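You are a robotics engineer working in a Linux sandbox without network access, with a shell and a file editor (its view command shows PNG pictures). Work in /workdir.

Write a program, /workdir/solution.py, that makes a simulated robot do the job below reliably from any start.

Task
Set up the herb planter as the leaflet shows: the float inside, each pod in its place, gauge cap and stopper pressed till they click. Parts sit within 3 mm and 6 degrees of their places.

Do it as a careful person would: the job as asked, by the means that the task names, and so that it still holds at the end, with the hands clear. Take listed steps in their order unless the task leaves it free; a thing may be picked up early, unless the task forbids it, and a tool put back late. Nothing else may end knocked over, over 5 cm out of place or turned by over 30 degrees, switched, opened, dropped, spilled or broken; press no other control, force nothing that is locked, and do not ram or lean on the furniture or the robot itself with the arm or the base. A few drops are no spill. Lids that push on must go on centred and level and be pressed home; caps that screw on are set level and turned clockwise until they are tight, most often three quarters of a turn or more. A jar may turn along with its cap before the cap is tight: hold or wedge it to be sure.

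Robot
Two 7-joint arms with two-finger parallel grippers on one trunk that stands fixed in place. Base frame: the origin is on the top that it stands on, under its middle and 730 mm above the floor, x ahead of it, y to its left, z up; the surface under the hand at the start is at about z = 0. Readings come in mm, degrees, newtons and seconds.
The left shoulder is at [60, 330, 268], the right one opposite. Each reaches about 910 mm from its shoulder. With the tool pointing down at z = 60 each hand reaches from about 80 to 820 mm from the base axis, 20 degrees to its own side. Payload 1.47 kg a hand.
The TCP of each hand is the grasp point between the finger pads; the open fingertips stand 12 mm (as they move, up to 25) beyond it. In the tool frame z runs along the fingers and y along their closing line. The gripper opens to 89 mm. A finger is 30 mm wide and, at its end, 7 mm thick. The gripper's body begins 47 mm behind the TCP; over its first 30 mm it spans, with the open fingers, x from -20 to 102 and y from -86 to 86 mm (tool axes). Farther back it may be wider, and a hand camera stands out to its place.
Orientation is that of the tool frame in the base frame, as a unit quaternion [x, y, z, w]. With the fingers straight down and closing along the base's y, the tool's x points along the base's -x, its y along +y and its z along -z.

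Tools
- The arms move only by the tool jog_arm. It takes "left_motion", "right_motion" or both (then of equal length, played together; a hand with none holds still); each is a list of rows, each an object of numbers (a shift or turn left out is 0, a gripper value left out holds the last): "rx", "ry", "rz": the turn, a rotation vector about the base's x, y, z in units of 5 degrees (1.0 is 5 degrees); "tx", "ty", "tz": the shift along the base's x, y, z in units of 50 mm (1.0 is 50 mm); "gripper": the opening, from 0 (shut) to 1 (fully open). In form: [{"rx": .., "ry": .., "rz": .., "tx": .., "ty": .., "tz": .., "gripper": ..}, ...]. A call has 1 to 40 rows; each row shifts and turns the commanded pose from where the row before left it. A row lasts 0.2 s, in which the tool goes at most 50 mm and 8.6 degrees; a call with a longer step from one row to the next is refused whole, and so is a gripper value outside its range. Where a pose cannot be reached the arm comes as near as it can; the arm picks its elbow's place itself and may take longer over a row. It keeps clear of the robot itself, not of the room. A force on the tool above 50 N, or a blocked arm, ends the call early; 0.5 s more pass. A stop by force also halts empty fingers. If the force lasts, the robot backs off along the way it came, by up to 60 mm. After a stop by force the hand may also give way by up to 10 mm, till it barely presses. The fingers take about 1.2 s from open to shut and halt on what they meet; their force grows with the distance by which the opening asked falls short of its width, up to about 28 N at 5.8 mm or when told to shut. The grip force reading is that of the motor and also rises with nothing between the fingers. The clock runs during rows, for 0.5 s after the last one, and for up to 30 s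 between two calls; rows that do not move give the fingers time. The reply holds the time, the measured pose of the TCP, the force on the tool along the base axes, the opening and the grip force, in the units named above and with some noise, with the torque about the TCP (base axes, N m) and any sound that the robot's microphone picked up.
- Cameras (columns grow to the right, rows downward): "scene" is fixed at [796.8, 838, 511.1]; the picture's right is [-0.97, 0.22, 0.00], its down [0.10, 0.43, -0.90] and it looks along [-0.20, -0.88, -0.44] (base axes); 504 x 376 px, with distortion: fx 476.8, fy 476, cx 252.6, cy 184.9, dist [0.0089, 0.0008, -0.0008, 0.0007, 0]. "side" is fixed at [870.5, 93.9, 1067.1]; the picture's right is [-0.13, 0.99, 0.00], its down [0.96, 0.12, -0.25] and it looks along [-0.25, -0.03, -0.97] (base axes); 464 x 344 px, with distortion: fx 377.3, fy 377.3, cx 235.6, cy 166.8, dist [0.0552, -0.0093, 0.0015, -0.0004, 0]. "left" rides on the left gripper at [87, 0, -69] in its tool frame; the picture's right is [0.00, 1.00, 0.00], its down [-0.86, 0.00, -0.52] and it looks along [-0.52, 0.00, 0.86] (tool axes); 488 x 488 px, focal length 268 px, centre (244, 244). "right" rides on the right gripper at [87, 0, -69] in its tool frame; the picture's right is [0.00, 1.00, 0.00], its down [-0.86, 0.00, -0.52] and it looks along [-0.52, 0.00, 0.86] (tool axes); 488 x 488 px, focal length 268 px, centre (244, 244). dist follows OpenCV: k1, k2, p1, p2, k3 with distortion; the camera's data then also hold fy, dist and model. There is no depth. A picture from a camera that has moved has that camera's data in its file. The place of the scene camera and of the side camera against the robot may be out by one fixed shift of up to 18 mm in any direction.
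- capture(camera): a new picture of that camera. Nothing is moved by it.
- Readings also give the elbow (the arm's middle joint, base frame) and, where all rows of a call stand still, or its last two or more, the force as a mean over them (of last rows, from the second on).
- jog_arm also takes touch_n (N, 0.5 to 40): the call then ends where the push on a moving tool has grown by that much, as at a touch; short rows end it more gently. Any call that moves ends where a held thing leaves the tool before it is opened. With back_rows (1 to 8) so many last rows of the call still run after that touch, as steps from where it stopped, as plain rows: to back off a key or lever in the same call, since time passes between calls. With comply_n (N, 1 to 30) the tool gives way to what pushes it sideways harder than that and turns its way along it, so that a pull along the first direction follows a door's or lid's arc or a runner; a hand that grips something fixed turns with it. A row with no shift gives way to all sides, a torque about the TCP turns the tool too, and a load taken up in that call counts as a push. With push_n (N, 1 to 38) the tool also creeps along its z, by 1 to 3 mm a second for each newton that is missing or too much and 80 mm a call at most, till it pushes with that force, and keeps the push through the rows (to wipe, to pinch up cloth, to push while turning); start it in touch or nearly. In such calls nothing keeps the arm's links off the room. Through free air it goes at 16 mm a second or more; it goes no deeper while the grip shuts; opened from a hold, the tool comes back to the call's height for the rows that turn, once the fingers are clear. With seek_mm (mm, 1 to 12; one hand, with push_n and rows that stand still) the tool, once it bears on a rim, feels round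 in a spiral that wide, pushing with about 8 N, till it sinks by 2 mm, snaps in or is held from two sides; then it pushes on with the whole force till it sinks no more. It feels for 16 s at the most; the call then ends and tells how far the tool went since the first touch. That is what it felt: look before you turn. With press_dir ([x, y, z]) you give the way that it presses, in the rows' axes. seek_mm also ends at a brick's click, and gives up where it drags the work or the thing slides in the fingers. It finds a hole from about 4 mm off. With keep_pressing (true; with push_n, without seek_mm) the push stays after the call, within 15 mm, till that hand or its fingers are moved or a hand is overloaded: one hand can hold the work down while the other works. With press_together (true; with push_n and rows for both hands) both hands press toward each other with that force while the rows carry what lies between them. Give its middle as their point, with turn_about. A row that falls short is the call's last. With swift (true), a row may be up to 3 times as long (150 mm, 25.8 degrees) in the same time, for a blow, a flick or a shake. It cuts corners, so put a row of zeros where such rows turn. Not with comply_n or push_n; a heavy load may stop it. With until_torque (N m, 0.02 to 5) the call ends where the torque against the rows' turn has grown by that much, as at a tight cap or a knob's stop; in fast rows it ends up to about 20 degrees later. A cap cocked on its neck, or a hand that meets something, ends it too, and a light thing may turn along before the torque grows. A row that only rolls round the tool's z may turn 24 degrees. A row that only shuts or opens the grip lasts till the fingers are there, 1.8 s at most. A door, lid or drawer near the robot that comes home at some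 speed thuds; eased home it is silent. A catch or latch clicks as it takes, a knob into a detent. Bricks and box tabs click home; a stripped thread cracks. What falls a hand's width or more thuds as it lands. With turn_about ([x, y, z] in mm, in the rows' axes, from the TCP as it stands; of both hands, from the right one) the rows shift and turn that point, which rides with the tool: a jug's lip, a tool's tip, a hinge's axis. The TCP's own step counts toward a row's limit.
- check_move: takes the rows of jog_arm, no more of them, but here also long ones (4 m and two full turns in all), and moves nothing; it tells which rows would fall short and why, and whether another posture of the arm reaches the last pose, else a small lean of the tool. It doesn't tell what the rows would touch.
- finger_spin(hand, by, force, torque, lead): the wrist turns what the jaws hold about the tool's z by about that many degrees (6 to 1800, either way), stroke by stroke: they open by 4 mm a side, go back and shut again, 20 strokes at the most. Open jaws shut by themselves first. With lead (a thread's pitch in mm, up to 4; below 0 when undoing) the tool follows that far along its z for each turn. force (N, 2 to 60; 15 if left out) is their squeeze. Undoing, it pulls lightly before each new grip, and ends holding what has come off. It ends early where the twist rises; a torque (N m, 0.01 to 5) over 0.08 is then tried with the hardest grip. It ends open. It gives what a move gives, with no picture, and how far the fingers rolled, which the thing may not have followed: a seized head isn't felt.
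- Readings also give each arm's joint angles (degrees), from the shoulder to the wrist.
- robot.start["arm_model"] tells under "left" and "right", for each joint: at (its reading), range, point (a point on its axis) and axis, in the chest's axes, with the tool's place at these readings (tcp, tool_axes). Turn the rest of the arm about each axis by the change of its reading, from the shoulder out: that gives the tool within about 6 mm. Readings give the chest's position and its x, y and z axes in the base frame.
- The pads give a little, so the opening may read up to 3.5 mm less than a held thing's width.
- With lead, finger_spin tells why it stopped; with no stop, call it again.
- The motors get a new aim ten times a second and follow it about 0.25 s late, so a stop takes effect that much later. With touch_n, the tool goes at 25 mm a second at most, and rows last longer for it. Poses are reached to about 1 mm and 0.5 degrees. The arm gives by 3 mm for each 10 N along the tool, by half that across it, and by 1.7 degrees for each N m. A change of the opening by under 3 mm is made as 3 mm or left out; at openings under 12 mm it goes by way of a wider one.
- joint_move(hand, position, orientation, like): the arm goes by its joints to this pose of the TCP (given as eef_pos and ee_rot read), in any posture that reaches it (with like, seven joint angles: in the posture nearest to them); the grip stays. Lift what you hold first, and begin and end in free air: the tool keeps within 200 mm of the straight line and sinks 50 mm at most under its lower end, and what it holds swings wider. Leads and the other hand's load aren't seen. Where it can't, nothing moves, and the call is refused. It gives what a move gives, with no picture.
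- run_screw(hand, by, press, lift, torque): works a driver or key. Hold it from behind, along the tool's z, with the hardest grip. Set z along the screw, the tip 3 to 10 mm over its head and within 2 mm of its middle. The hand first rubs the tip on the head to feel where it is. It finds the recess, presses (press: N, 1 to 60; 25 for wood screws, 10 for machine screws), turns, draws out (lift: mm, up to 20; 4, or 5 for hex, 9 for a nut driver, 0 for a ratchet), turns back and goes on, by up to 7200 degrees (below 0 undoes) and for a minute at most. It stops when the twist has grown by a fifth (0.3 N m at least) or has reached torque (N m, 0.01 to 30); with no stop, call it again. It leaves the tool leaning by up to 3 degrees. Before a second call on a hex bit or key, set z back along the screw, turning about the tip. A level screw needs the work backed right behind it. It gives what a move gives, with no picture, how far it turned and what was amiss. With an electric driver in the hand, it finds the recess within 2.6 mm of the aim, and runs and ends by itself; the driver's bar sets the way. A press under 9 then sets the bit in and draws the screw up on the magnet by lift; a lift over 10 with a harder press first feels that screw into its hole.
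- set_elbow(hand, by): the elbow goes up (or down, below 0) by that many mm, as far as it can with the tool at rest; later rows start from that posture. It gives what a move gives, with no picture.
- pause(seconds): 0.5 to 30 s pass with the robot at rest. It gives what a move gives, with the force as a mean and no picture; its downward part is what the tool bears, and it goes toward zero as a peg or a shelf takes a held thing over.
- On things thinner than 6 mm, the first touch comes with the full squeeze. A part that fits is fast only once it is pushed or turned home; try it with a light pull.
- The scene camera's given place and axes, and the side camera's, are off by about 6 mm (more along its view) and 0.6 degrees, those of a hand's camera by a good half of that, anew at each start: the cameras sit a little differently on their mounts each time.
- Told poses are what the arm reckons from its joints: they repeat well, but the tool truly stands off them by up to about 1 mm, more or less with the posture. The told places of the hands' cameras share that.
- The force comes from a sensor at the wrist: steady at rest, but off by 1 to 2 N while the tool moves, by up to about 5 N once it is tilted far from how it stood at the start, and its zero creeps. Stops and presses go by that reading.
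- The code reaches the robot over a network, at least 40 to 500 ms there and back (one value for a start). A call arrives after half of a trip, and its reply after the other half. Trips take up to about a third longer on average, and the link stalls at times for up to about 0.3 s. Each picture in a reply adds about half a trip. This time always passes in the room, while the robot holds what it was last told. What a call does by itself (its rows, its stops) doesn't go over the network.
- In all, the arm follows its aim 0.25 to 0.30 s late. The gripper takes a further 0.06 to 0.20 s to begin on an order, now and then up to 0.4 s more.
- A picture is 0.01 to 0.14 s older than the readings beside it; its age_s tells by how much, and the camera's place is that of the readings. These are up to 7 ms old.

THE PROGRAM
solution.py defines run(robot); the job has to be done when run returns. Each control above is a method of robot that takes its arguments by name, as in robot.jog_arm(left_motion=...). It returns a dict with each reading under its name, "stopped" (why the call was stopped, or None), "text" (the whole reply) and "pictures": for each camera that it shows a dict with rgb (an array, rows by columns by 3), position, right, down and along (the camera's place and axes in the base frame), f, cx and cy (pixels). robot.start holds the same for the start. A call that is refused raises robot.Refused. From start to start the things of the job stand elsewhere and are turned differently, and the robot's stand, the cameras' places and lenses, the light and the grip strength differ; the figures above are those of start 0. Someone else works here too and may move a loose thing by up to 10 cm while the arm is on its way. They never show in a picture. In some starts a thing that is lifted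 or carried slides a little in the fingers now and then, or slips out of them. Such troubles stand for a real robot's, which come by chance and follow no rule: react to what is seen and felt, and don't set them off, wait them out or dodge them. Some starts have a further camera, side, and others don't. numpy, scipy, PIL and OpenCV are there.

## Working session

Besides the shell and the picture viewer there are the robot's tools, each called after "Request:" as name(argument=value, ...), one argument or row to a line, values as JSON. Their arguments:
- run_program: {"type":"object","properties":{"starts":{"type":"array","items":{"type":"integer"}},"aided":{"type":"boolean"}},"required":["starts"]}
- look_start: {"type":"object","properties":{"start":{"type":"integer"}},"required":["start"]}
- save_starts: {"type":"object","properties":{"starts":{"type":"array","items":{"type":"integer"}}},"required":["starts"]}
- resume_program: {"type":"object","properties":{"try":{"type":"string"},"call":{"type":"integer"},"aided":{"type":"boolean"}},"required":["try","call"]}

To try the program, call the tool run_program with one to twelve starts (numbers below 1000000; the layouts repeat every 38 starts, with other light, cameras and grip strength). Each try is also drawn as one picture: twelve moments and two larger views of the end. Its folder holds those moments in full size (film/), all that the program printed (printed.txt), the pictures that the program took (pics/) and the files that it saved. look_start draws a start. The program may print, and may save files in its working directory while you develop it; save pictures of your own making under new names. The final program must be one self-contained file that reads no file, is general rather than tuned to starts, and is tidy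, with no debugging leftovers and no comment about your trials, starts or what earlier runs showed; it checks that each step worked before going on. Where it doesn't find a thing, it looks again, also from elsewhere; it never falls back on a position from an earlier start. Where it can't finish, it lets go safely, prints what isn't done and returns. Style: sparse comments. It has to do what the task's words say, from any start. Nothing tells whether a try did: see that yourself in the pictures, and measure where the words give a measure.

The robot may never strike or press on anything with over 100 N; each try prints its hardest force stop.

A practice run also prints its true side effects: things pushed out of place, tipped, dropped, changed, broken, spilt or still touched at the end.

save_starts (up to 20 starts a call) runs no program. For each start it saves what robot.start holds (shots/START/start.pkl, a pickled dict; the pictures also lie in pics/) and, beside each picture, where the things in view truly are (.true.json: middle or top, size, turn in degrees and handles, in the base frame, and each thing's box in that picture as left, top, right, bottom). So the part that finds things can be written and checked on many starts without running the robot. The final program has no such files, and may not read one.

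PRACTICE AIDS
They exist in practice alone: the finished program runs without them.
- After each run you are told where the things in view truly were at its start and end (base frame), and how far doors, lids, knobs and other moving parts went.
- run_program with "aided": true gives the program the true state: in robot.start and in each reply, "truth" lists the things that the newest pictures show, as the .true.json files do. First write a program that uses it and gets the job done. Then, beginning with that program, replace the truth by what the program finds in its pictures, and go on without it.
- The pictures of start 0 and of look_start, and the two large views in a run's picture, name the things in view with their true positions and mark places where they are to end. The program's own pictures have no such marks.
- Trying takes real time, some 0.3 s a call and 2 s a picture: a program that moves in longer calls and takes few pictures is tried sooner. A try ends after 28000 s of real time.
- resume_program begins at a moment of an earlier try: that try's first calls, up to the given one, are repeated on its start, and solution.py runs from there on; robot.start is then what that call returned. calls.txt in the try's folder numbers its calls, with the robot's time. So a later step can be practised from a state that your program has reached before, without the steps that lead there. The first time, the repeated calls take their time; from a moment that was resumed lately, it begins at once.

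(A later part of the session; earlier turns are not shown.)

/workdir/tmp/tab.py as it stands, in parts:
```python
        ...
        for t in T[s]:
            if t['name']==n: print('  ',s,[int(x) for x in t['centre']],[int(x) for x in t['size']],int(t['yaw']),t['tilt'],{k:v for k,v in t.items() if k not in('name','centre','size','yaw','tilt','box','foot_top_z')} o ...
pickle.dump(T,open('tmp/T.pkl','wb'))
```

```bash
cd /workdir; cat > tmp/map.py <<'E'
import pickle,cv2,numpy as np
T=pickle.load(open('tmp/T.pkl','rb'))
col={'black net pot':(0,0,0),'blue filler stopper':(255,100,0),'clear dome':(170,170,170),'gauge cap':(0,0,255),'level float':(120,200,220),'orange thyme pod':(0,128,255),'purple basil pod':(160,0,128),'yellow mint pod':(0,220,240),'green planter deck':(0,180,0),'white planter tank':(90,90,90),'brown potting mat':(150,180,200),'herb planter leaflet':(200,0,200)}
sc=0.36
def P(x,y): return (int((y+560)*sc),int((x-280)*sc))
tiles=[]
for s in range(38):
    im=np.full((int(530*sc),int(1120*sc),3),255,np.uint8)
    odd=[]
    for t in T[s]:
        c=t['centre'];n=t['name']
        if t['size'][0]>100:
            a=np.radians(t['yaw']);u=np.array([np.cos(a),np.sin(a)]);v=np.array([-u[1],u[0]])
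            pts=[np.array(c[:2])+i*u*t['size'][0]/2+j*v*t['size'][1]/2 for i,j in((1,1),(1,-1),(-1,-1),(-1,1))]
            cv2.polylines(im,[np.array([P(*p) for p in pts])],True,col[n],1)
        else:
            cv2.circle(im,P(c[0],c[1]),int(t['size'][0]/2*sc),col[n],-1)
            if n=='gauge cap':
                a=np.radians(t['yaw']);cv2.line(im,P(c[0],c[1]),P(c[0]+40*np.cos(a),c[1]+40*np.sin(a)),col[n],1)
            if t['tilt'] and n!='gauge cap' or t['foot_top_z'][0]!=8: odd.append((n,t['tilt'],t['foot_top_z']))
    st=pickle.load(open(f'shots/{s}/start.pkl','rb'))
    print(s,len(T[s]),odd,list(st['pictures']),st['left_eef_pos'],st['right_eef_pos'],st['pictures']['scene']['position'],st['pictures']['scene']['rgb'].shape,st['pictures']['left']['rgb'].shape,st['pictures']['left']['f'], st['chest position'])
    cv2.putText(im,str(s),(2,16),0,0.6,(0,0,0),2); cv2.rectangle(im,(0,0),(im.shape[1]-1,im.shape[0]-1),(0,0,0),1)
    tiles.append(im)
tiles+=[tiles[0]*0]*2
cv2.imwrite('tmp/map.png',np.vstack([np.hstack(tiles[i:i+4]) for i in range(0,40,4)]))
E
python3 tmp/map.py
```

```text
0 16 [] ['scene', 'right', 'left', 'side'] [395.8, 318.4, 276.0] [446.5, -121.9, 267.4] [796.8 838.  511.1] (376, 504, 3) (488, 488, 3) 268.3 [0.0, -0.2, 268.0]
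1 15 [] ['scene', 'right', 'left', 'side'] [412.9, 209.6, 318.9] [392.3, -553.6, 288.5] [1009.1  797.4  380.5] (376, 504, 3) (488, 488, 3) 268.3 [-0.2, 0.2, 267.9]
2 16 [] ['scene', 'right', 'left', 'side'] [375.2, 271.0, 360.2] [483.3, -87.7, 348.6] [1312.4 1034.3  407.2] (376, 504, 3) (488, 488, 3) 268.3 [-0.0, -0.1, 268.1]
3 16 [] ['scene', 'right', 'left', 'side'] [377.4, 267.6, 317.2] [389.8, -34.4, 293.2] [1170.9 -661.5  373.3] (376, 504, 3) (488, 488, 3) 268.3 [0.0, -0.2, 267.9]
4 16 [('yellow mint pod', 0, [0.0, 78.0])] ['scene', 'right', 'left', 'side'] [373.5, 273.2, 317.8] [384.6, -74.5, 322.3] [1278.3  645.4  399.5] (376, 504, 3) (488, 488, 3) 268.3 [-0.1, -0.0, 267.9]
5 16 [('yellow mint pod', 83, [-8.0, 40.0])] ['scene', 'right', 'left', 'side'] [378.8, 267.3, 297.8] [462.6, -4.6, 331.0] [1121.8 -578.   446.5] (376, 504, 3) (488, 488, 3) 268.3 [-0.1, 0.1, 268.2]
6 16 [] ['scene', 'right', 'left', 'side'] [402.3, 228.3, 304.4] [364.3, -143.8, 365.4] [1036.2 -776.9  387. ] (376, 504, 3) (488, 488, 3) 268.3 [-0.0, 0.0, 268.0]
7 16 [('yellow mint pod', 0, [0.0, 78.0])] ['scene', 'right', 'left', 'side'] [459.5, 316.2, 277.5] [386.5, -65.6, 294.5] [1162.4 -741.6  345.8] (376, 504, 3) (488, 488, 3) 268.3 [-0.1, 0.0, 268.2]
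8 16 [('yellow mint pod', 83, [-11.0, 43.0]), ('clear dome', 15, [-2.0, 64.0])] ['scene', 'right', 'left', 'side'] [361.1, 289.9, 321.6] [385.3, -69.8, 319.0] [1297.   585.3  574.5] (376, 504, 3) (488, 488, 3) 268.3 [-0.0, 0.0, 268.0]
9 16 [('yellow mint pod', 0, [0.0, 78.0])] ['scene', 'right', 'left', 'side'] [350.6, 302.0, 327.2] [447.5, -118.8, 266.6] [1226.8  565.9  402.3] (376, 504, 3) (488, 488, 3) 268.3 [-0.0, 0.1, 268.0]
10 16 [('yellow mint pod', 0, [0.0, 78.0])] ['scene', 'right', 'left', 'side'] [395.4, 240.8, 335.5] [387.4, -56.2, 338.8] [1104.1 -757.5  547. ] (376, 504, 3) (488, 488, 3) 268.3 [0.0, -0.0, 267.9]
11 16 [('yellow mint pod', 83, [-8.0, 40.0])] ['scene', 'right', 'left', 'side'] [342.8, 189.7, 346.5] [370.8, -125.0, 357.0] [863.5 686.4 536.2] (376, 504, 3) (488, 488, 3) 268.3 [-0.1, 0.2, 268.0]
12 16 [('yellow mint pod', 0, [0.0, 78.0])] ['scene', 'right', 'left', 'side'] [387.6, 253.3, 341.6] [459.3, -55.1, 274.6] [920.  820.1 521.4] (376, 504, 3) (488, 488, 3) 268.3 [0.0, -0.1, 268.1]
13 16 [] ['scene', 'right', 'left', 'side'] [398.2, 236.0, 337.2] [374.3, -115.2, 343.0] [ 701.3 -834.2  501.2] (376, 504, 3) (488, 488, 3) 268.3 [0.1, -0.1, 267.9]
14 16 [('yellow mint pod', 0, [0.0, 78.0])] ['scene', 'right', 'left', 'side'] [387.4, 333.8, 294.9] [388.6, -42.4, 336.4] [1212.7 -580.6  469.1] (376, 504, 3) (488, 488, 3) 268.3 [0.1, 0.0, 268.0]
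15 16 [('yellow mint pod', 0, [0.0, 78.0])] ['scene', 'right', 'left', 'side'] [434.8, 363.5, 295.2] [462.5, 13.1, 340.9] [1369.7 -923.9  375.9] (376, 504, 3) (488, 488, 3) 268.3 [0.0, -0.2, 267.9]
16 16 [('yellow mint pod', 0, [0.0, 78.0]), ('clear dome', 16, [0.0, 64.0])] ['scene', 'right', 'left', 'side'] [387.4, 366.7, 315.0] [554.3, -85.2, 362.5] [1235.4  965.8  635.9] (376, 504, 3) (488, 488, 3) 268.3 [-0.0, 0.1, 268.1]
17 16 [('gauge cap', 90, [4.0, 38.0])] ['scene', 'right', 'left', 'side'] [397.5, 237.1, 322.4] [376.2, -108.9, 366.4] [ 1205.5 -1134.5   553. ] (376, 504, 3) (488, 488, 3) 268.3 [-0.1, 0.1, 267.9]
18 16 [('clear dome', 15, [-2.0, 65.0])] ['scene', 'right', 'left', 'side'] [395.9, 239.1, 313.3] [379.4, -96.3, 330.0] [1165.8 -677.7  410.3] (376, 504, 3) (488, 488, 3) 268.3 [-0.0, -0.2, 268.0]
19 16 [] ['scene', 'right', 'left', 'side'] [367.8, 281.3, 346.4] [446.8, -120.2, 279.9] [1086.5  638.   565.8] (376, 504, 3) (488, 488, 3) 268.3 [0.2, -0.1, 268.0]
20 16 [('yellow mint pod', 0, [0.0, 78.0])] ['scene', 'right', 'left', 'side'] [383.3, 258.7, 328.2] [453.8, -88.9, 276.7] [1098.   628.5  529.1] (376, 504, 3) (488, 488, 3) 268.3 [0.1, 0.1, 267.9]
21 16 [('yellow mint pod', 0, [0.0, 78.0])] ['scene', 'right', 'left', 'side'] [386.8, 253.7, 307.6] [387.2, -58.9, 316.6] [891.9 788.3 336. ] (376, 504, 3) (488, 488, 3) 268.3 [-0.1, -0.0, 268.0]
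22 16 [('yellow mint pod', 83, [-8.0, 40.0])] ['scene', 'right', 'left', 'side'] [434.6, 481.7, 361.6] [512.0, -40.0, 354.0] [1126. -739.  419.] (376, 504, 3) (488, 488, 3) 268.3 [0.1, 0.2, 267.9]
23 16 [('yellow mint pod', 0, [0.0, 78.0])] ['scene', 'right', 'left', 'side'] [498.6, 427.4, 281.8] [491.6, 13.4, 337.0] [ 902.2 -693.8  491.5] (376, 504, 3) (488, 488, 3) 268.3 [0.1, -0.1, 268.1]
24 16 [('yellow mint pod', 0, [0.0, 78.0])] ['scene', 'right', 'left', 'side'] [394.8, 240.6, 309.4] [385.8, -72.7, 360.8] [1019.  1091.1  631.5] (376, 504, 3) (488, 488, 3) 268.3 [0.0, -0.2, 268.0]
25 16 [] ['scene', 'right', 'left', 'side'] [472.6, 382.3, 305.7] [523.0, -74.1, 263.6] [1110.3 -820.7  388. ] (376, 504, 3) (488, 488, 3) 268.3 [-0.1, 0.0, 267.9]
26 16 [('clear dome', 15, [-3.0, 65.0])] ['scene', 'right', 'left', 'side'] [386.4, 254.0, 340.2] [460.4, -40.9, 353.0] [1101.8 -695.2  542.4] (376, 504, 3) (488, 488, 3) 268.3 [0.2, 0.0, 268.2]
27 16 [('yellow mint pod', 0, [0.0, 78.0])] ['scene', 'right', 'left', 'side'] [422.8, 481.5, 282.7] [461.0, -37.3, 263.2] [ 617.8 -806.9  474.4] (376, 504, 3) (488, 488, 3) 268.3 [-0.1, -0.1, 268.1]
28 16 [] ['scene', 'right', 'left', 'side'] [395.0, 359.4, 330.7] [461.1, -30.8, 277.6] [1293.5  575.6  519.8] (376, 504, 3) (488, 488, 3) 268.3 [0.0, 0.1, 268.0]
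29 16 [('yellow mint pod', 0, [0.0, 78.0])] ['scene', 'right', 'left', 'side'] [408.8, 217.0, 267.1] [384.3, -75.1, 354.6] [ 999.9 -803.1  319.6] (376, 504, 3) (488, 488, 3) 268.3 [0.2, 0.2, 267.7]
30 16 [('yellow mint pod', 0, [0.0, 78.0])] ['scene', 'right', 'left', 'side'] [402.6, 331.4, 284.9] [542.6, -18.8, 281.8] [1039.3 -730.6  475.9] (376, 504, 3) (488, 488, 3) 268.3 [0.0, 0.0, 268.0]
31 16 [('yellow mint pod', 0, [0.0, 78.0]), ('clear dome', 14, [-1.0, 63.0]), ('gauge cap', 90, [4.0, 38.0])] ['scene', 'right', 'left', 'side'] [420.8, 328.3, 301.3] [384.8, -72.0, 322.7] [1470.6 -877.   679.7] (376, 504, 3) (488, 488, 3) 268.3 [0.1, 0.0, 268.1]
32 16 [('clear dome', 13, [-2.0, 63.0])] ['scene', 'right', 'left', 'side'] [384.8, 256.4, 296.2] [380.5, -91.9, 311.7] [1002.9 -804.7  397.7] (376, 504, 3) (488, 488, 3) 268.3 [-0.0, -0.0, 268.2]
33 16 [('yellow mint pod', 0, [0.0, 78.0])] ['scene', 'right', 'left', 'side'] [371.1, 276.5, 338.4] [385.0, -68.4, 317.6] [1160.4 -763.2  438. ] (376, 504, 3) (488, 488, 3) 268.3 [-0.2, 0.1, 268.0]
34 16 [] ['scene', 'right', 'left', 'side'] [370.0, 406.7, 312.7] [462.8, 13.6, 260.4] [1167.1 -650.   507. ] (376, 504, 3) (488, 488, 3) 268.3 [-0.1, -0.2, 268.0]
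35 16 [] ['scene', 'right', 'left', 'side'] [454.9, 426.5, 277.8] [496.4, -28.5, 324.1] [1165.5 -636.5  362.4] (376, 504, 3) (488, 488, 3) 268.3 [0.1, 0.1, 268.0]
36 16 [('yellow mint pod', 0, [0.0, 78.0])] ['scene', 'right', 'left', 'side'] [388.4, 251.7, 284.3] [386.5, -58.1, 290.5] [ 957.4 -869.3  367.4] (376, 504, 3) (488, 488, 3) 268.3 [-0.0, 0.0, 267.7]
37 16 [('yellow mint pod', 83, [-8.0, 40.0])] ['scene', 'right', 'left', 'side'] [430.2, 316.1, 269.1] [383.5, -79.0, 344.3] [1131.8 -705.7  516.7] (376, 504, 3) (488, 488, 3) 268.3 [-0.1, 0.0, 268.0]
```

View /workdir/tmp/map.png

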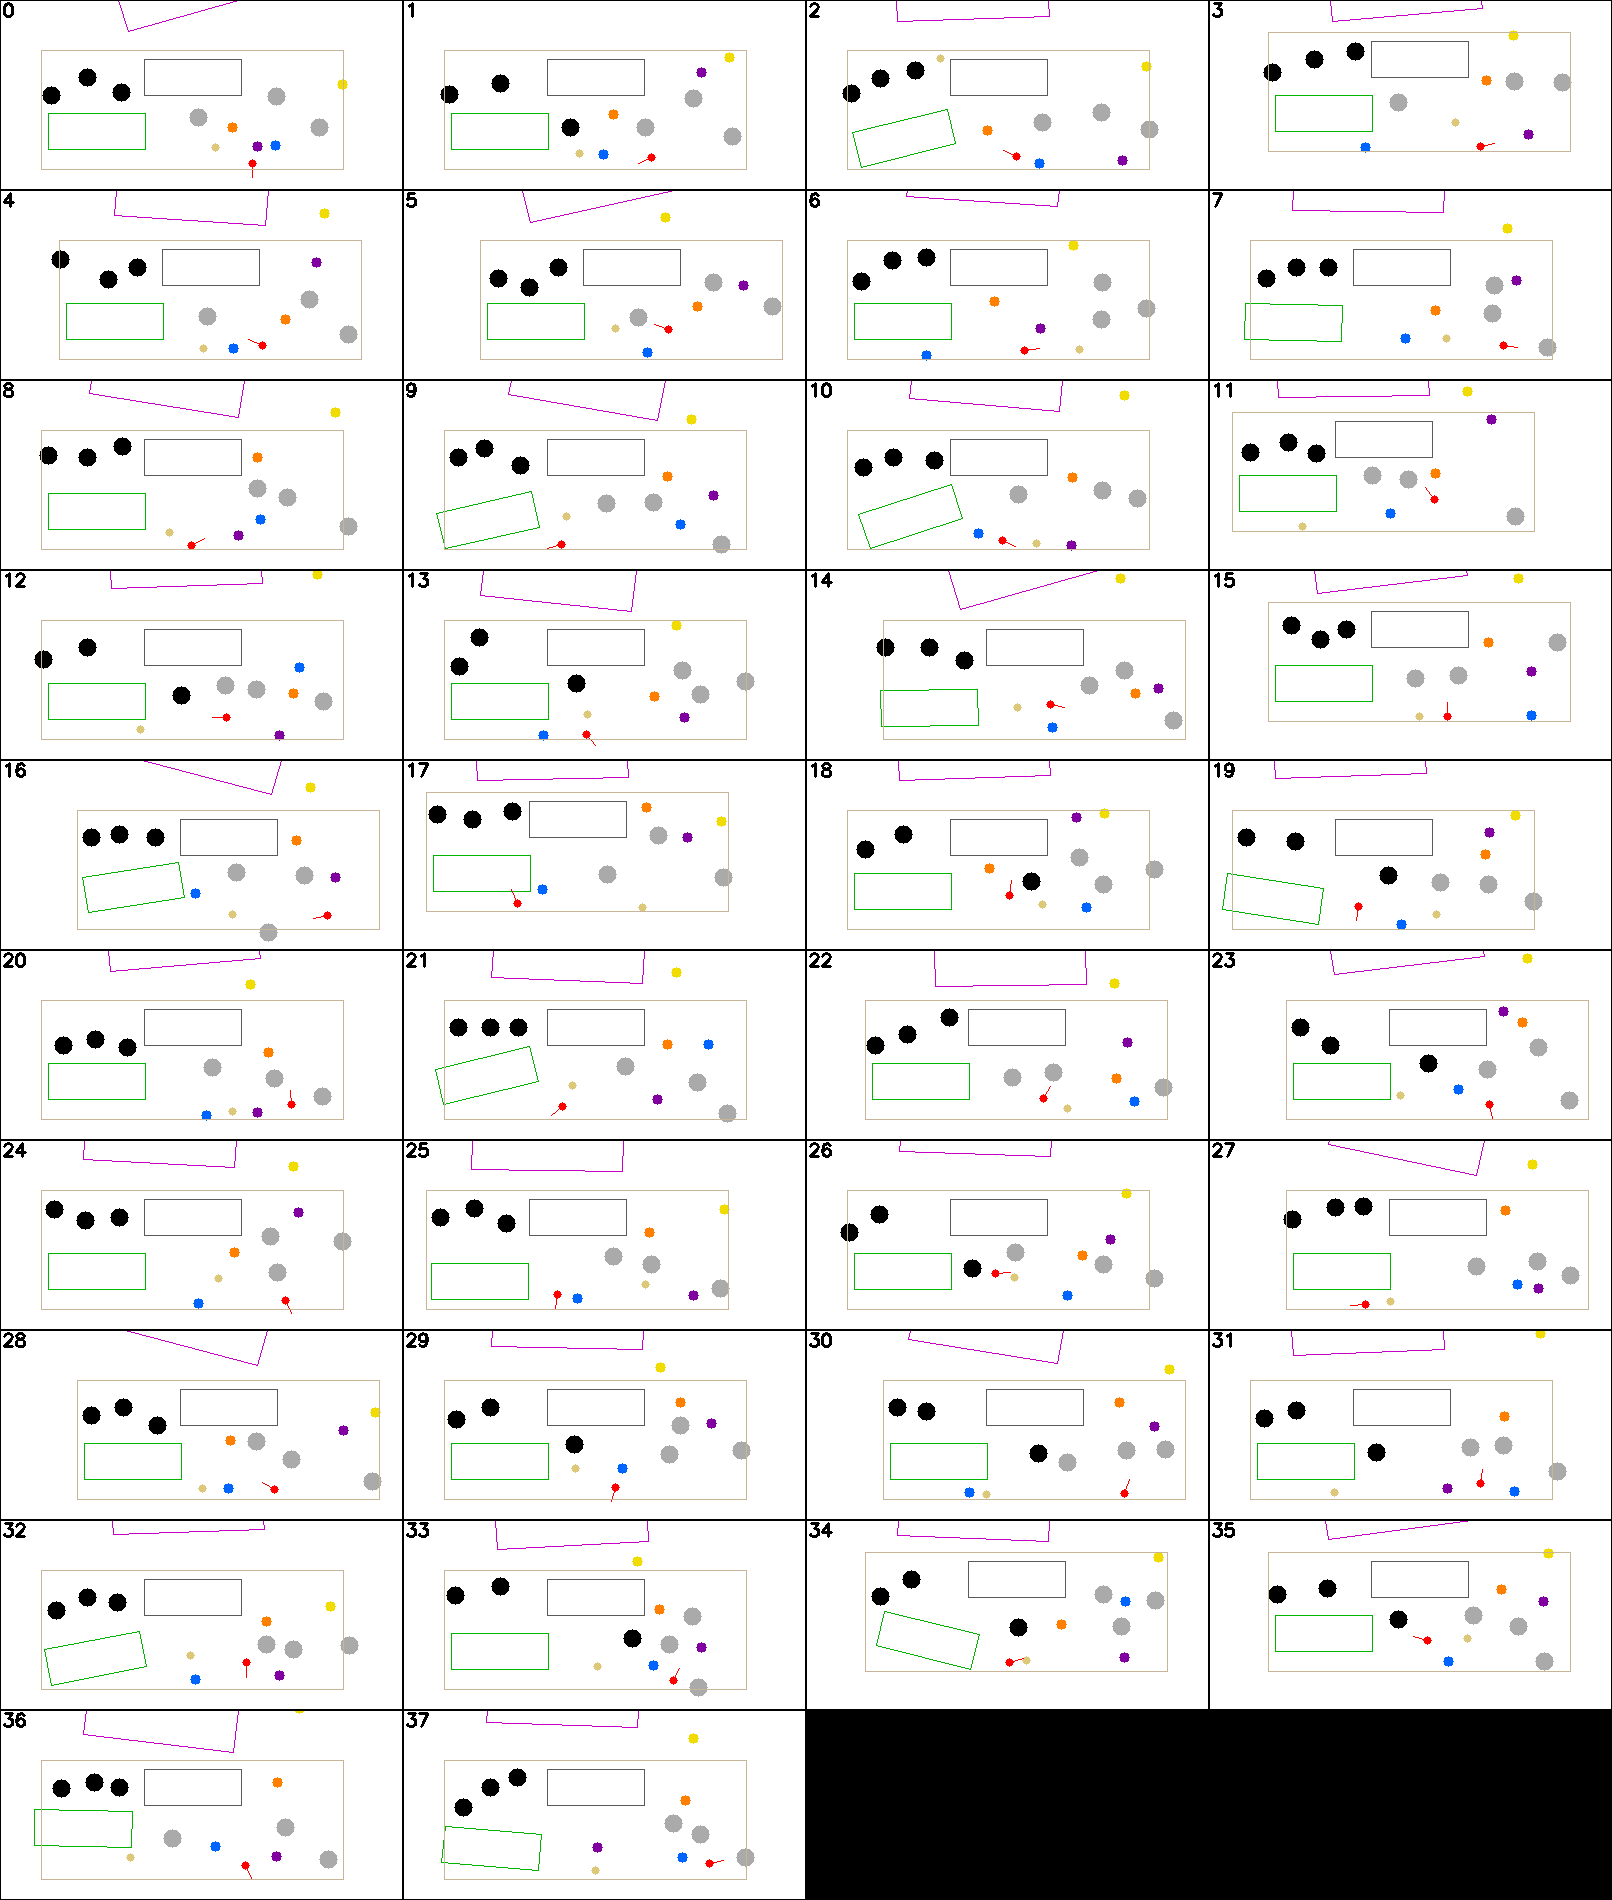

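```bash
cd /workdir; python3 -c "
import cv2,numpy as np
def m(cam,ss,out,nc=4):
    t=[]
    for s in ss:
        im=cv2.imread(f'shots/{s}/pics/000_{cam}.png'); cv2.putText(im,str(s),(4,22),0,0.8,(0,255,0),2); t.append(im)
    while len(t)%nc: t.append(t[0]*0)
    cv2.imwrite(out,np.vstack([np.hstack(t[i:i+nc]) for i in range(0,len(t),nc)]))
m('scene',range(1,17),'tmp/m1.png'); m('side',range(1,17),'tmp/m2.png')
"
```

```text
(no output)
```

View /workdir/tmp/m1.png

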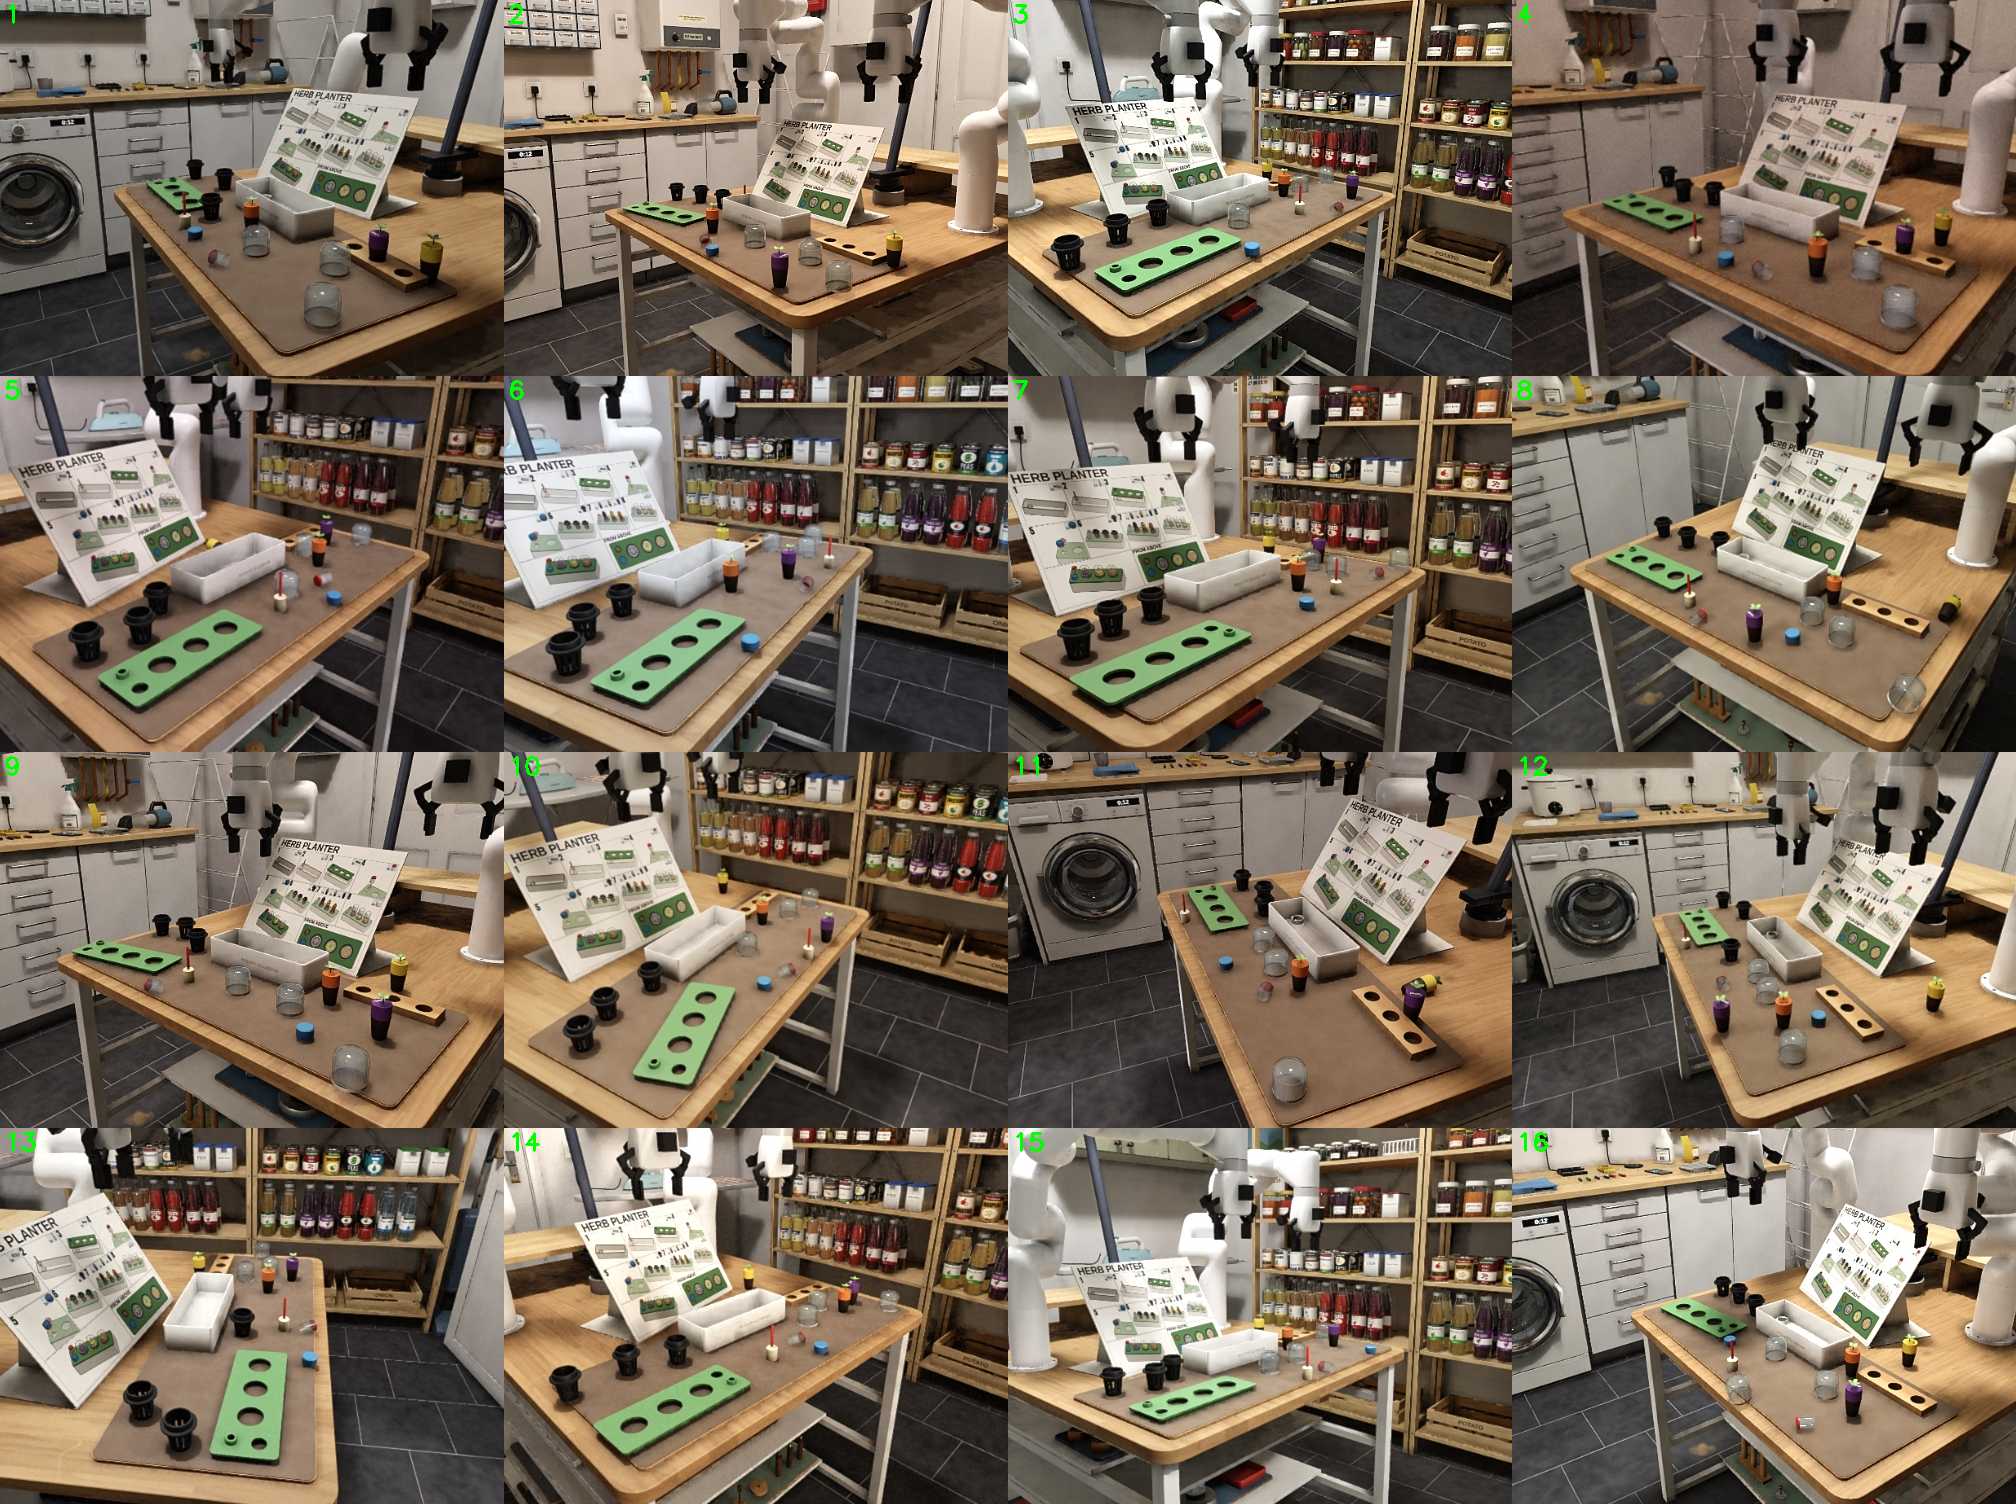

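View /workdir/tmp/m2.png

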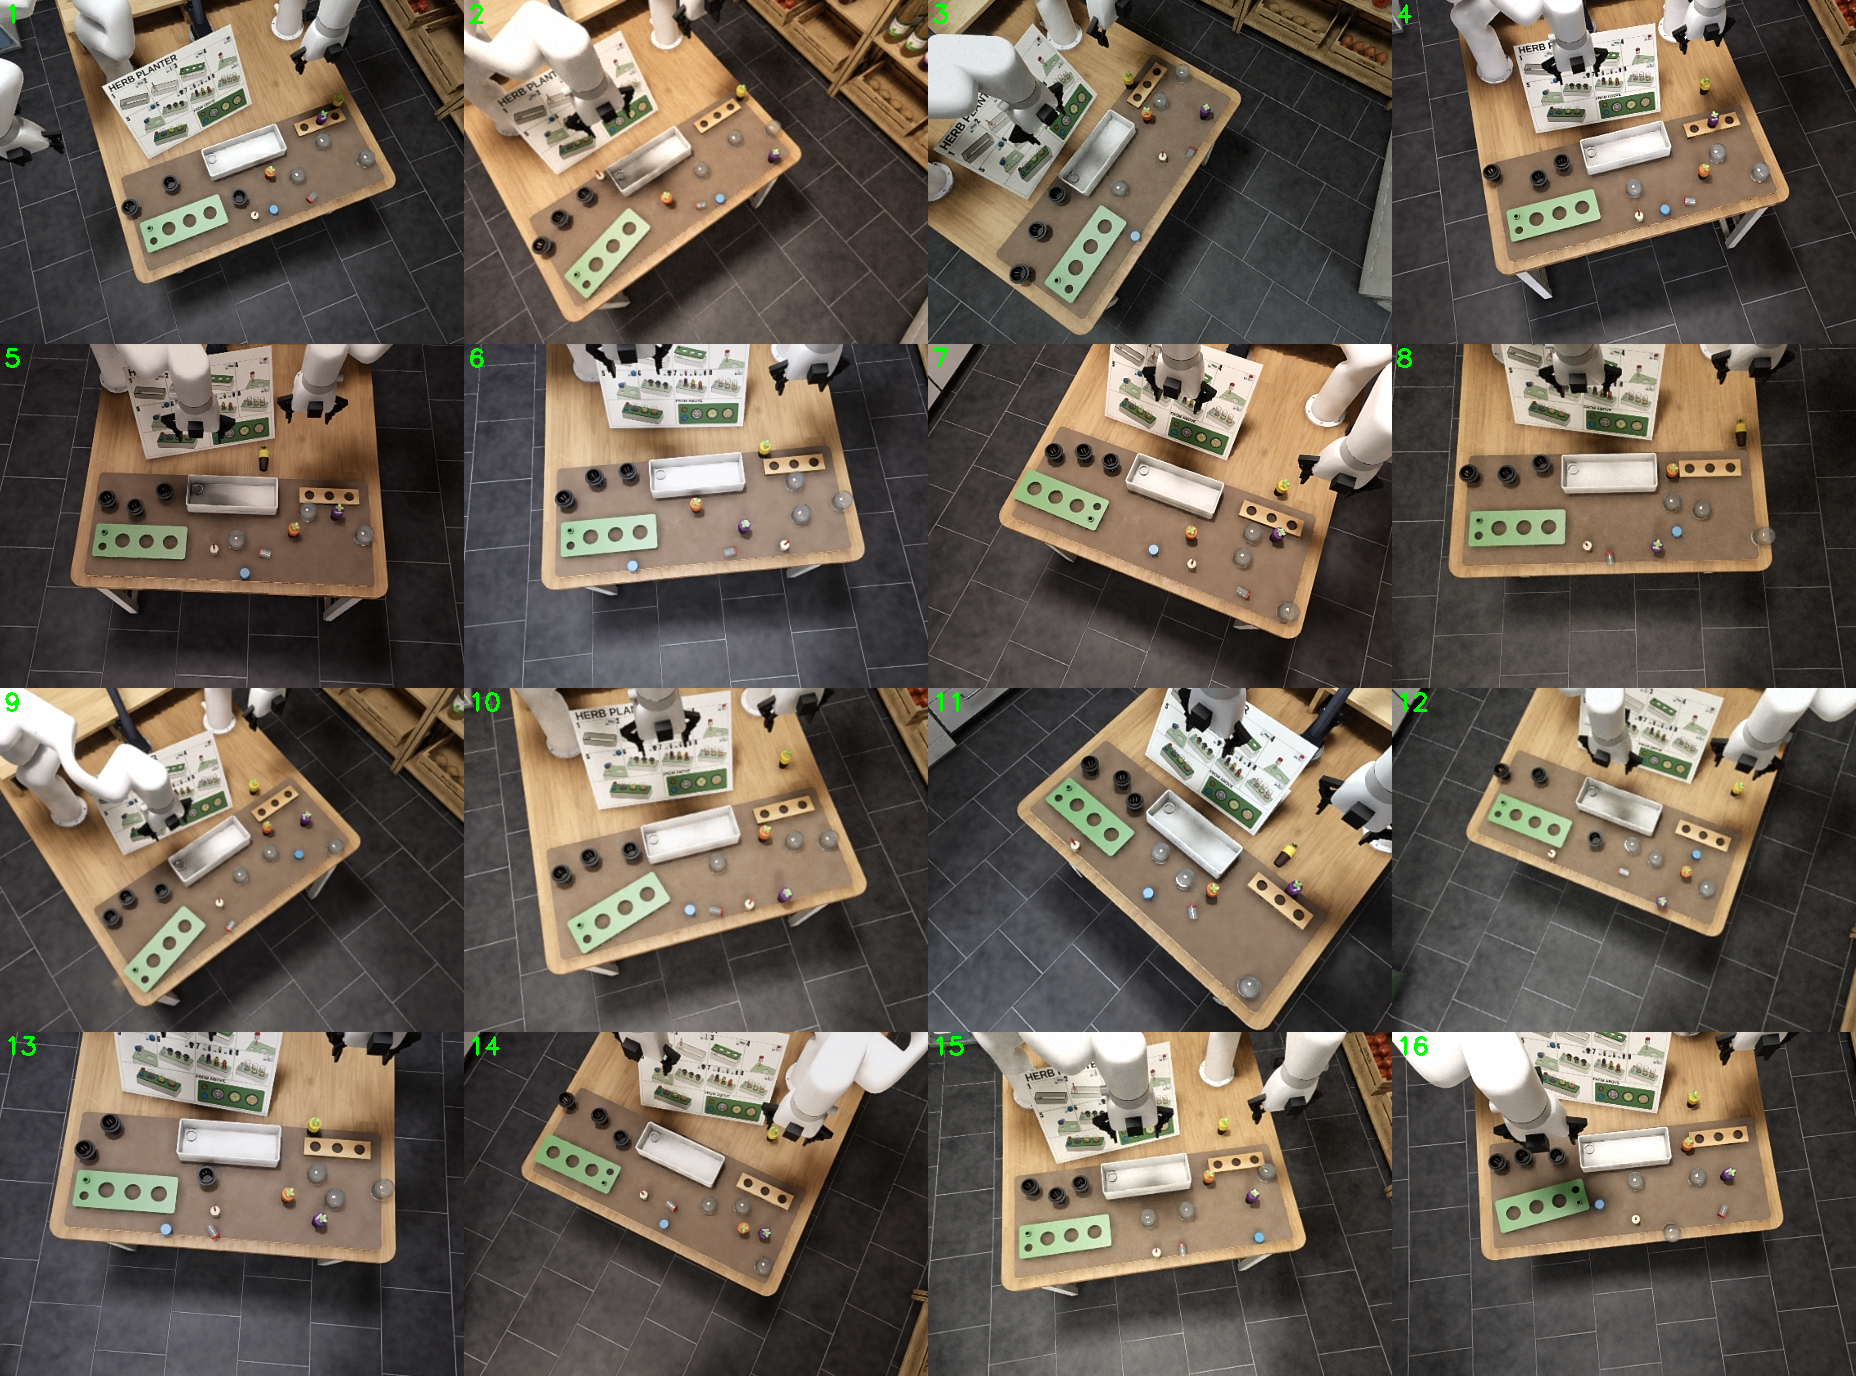

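Request:
look_start(
  start=5,
)

```text
t: 0.0
left_eef_pos: [378.8, 267.3, 297.8]
left_ee_rot: [-0.002, 1.0, -0.001, 0.0]
left_wrist_force: [0.0, 0.0, 0.0]
left_ft_torque: [0.0, 0.0, 0.0]
left_gripper_width: 89.0
left_gripper_force: 0.1
left_joint angles: [72.0, -46.4, -42.8, 131.6, -29.5, 86.5, -138.4]
left_elbow: [36.1, 517.7, 498.0]
right_eef_pos: [462.6, -4.6, 331.0]
right_ee_rot: [0.0, 1.0, 0.0, 0.0]
right_wrist_force: [0.0, 0.0, 0.0]
right_ft_torque: [0.0, 0.0, 0.0]
right_gripper_width: 89.0
right_gripper_force: 0.0
right_joint angles: [28.3, 7.9, 11.7, 90.6, -1.6, 81.6, -139.9]
right_elbow: [135.0, -277.0, 551.0]
chest position: [-0.1, 0.1, 268.2]
chest axes: [[1.0, 0.0, 0.0], [0.0, 1.0, 0.0], [0.0, 0.0, 1.0]]
pictures: runs/003_start5/pics/000_scene.png, runs/003_start5/pics/000_right.png, runs/003_start5/pics/000_left.png, runs/003_start5/pics/000_side.png
```

```bash
cd /workdir; ls -R runs; python3 -c "
import cv2,numpy as np
a=cv2.imread('runs/003_start5/pics/000_right.png');b=cv2.imread('runs/003_start5/pics/000_left.png')
cv2.imwrite('tmp/a.png',cv2.resize(np.hstack([a,b]),None,fx=1.8,fy=1.8,interpolation=cv2.INTER_CUBIC))"
```

```text
runs:
003_start5

runs/003_start5:
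pics

runs/003_start5/pics:
000_left.json
000_left.png
000_right.json
000_right.png
000_scene.json
000_scene.png
000_side.json
000_side.png
```

View /workdir/tmp/a.png

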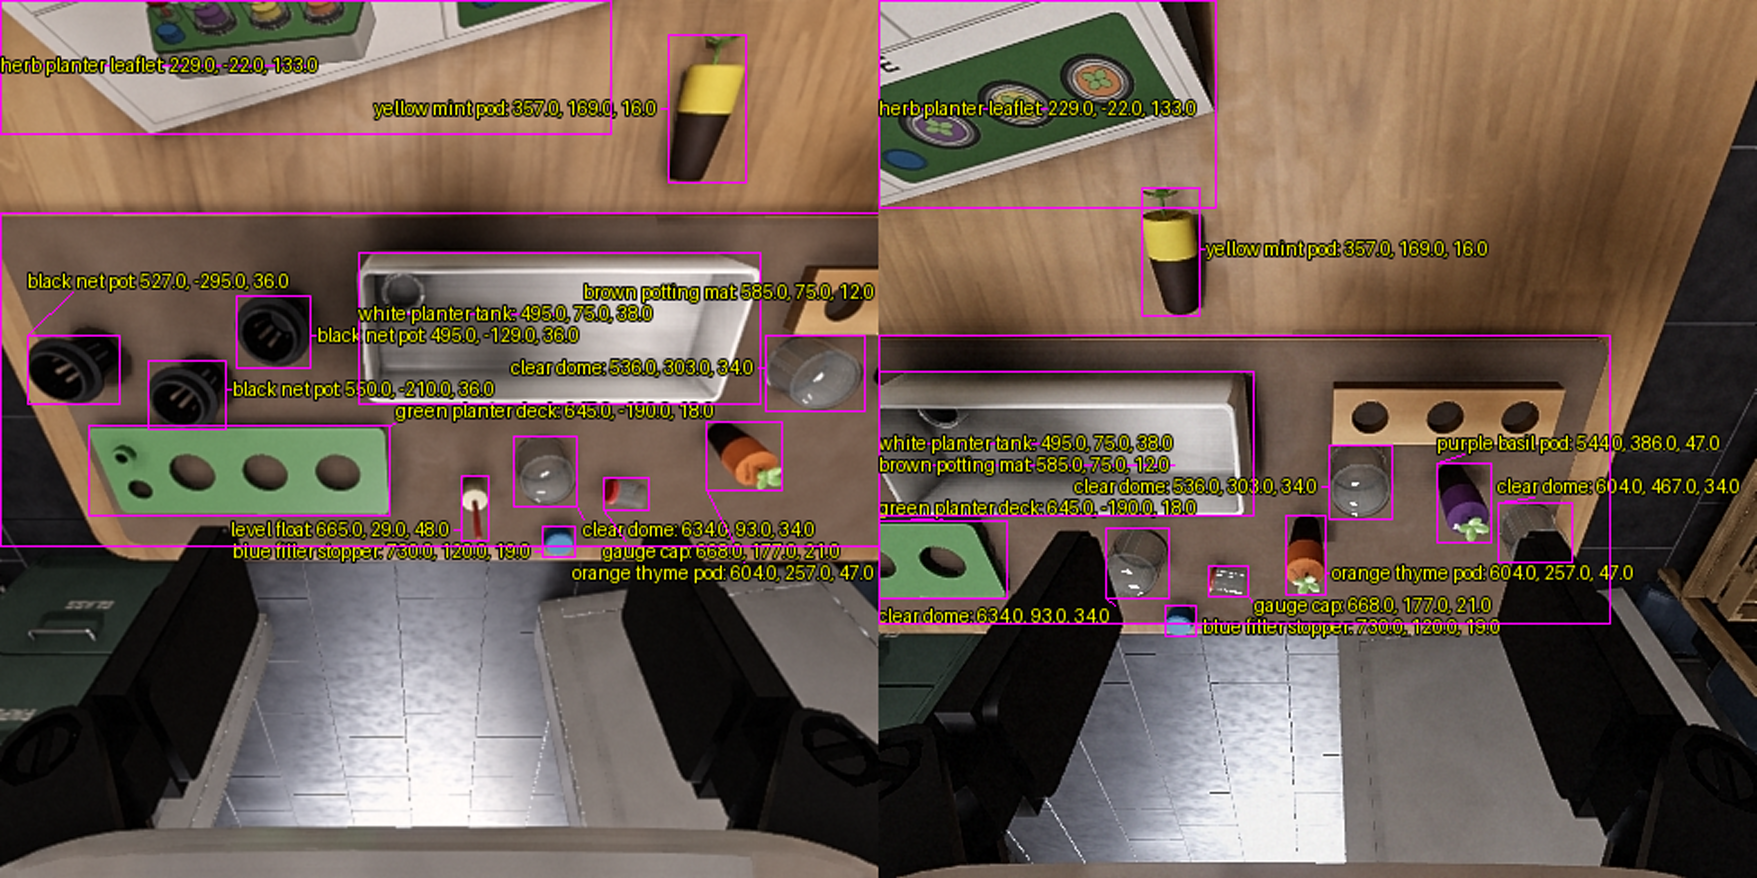

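```bash
cd /workdir; mkdir -p dev; cat > dev/base.py <<'E'
import numpy as np, time, pickle, os
from scipy.spatial.transform import Rotation as Rot
DOWN=np.array([[-1.,0,0],[0,1,0],[0,0,-1]])
def Rz(a): return Rot.from_euler('z',a,degrees=True).as_matrix()
def Ry(a): return Rot.from_euler('y',a,degrees=True).as_matrix()
def Rx(a): return Rot.from_euler('x',a,degrees=True).as_matrix()
class B:
    def __init__(s,robot): s.r=robot; s.last=robot.start; s.log=[]
    def pose(s,h): return np.array(s.last[h+'_eef_pos']),Rot.from_quat(s.last[h+'_ee_rot']).as_matrix()
    def rows(s,h,p,R,step=40,astep=8,g=None):
        p0,R0=s.pose(h); d=np.array(p,float)-p0; w=np.degrees(Rot.from_matrix(R@R0.T).as_rotvec())
        n=int(max(1,np.ceil(np.linalg.norm(d)/step),np.ceil(np.linalg.norm(w)/astep)))
        row=dict(zip(('tx','ty','tz','rx','ry','rz'),map(float,np.r_[d/n/50,w/n/5])))
        if g is not None: row['gripper']=g/89
        return [dict(row) for i in range(n)]
    def jog(s,h,rows,**k):
        t=time.time(); s.last=s.r.jog_arm(**{h+'_motion':rows},**k); 
        l=s.last
        print(h,'t',l['t'],l[h+'_eef_pos'],l[h+'_ee_rot'],'F',l[h+'_wrist_force'],'w',l[h+'_gripper_width'],l[h+'_gripper_force'],l[h+'_joint angles'],l['stopped'],list(l.get('pictures',{})),'%.1fs'%(time.time()-t))
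        return l
    def go(s,h,p,R=None,step=40,astep=8,g=None,**k):
        if R is None: R=s.pose(h)[1]
        rows=s.rows(h,p,R,step,astep,g)
        for i in range(0,len(rows),40): s.jog(h,rows[i:i+40],**k)
        return s.last
    def cap(s,c):
        t=time.time(); r=s.r.capture(camera=c); s.log.append(r); print('cap',c,'%.1fs'%(time.time()-t)); return r
E
cat > dev/e1.py <<'E'
def run(robot):
    b=B(robot)
    print(os.getcwd(),os.listdir('.'),[a for a in dir(robot) if not a.startswith('_')])
    r=b.go('right',[560,-100,330],DOWN); print(r['text']); print(r.keys())
    r=b.cap('right'); print(r['text']); print(r.keys())
    b.go('left',[450,330,330],DOWN)
    print(robot.check_move(right_motion=[dict(rz=30)]))
    print(robot.check_move(right_motion=[dict(rz=-30)]))
    b.go('right',[500,-100,330],Rz(90)@DOWN)
    b.go('right',[430,-100,300],Rz(178)@DOWN)
    b.go('right',[400,-60,260],Ry(22)@Rz(178)@DOWN); b.cap('right')
    b.go('right',[330,-110,250],Ry(22)@Rz(178)@DOWN); b.cap('right')
    b.go('right',[310,90,250],Ry(22)@Rz(178)@DOWN); b.cap('right')
    b.go('right',[370,90,170],Ry(22)@Rz(178)@DOWN); b.cap('right')
    b.go('right',[400,-100,170],Ry(22)@Rz(178)@DOWN); b.cap('right')
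E
cat dev/base.py dev/e1.py > solution.py
```

```text
(no output)
```

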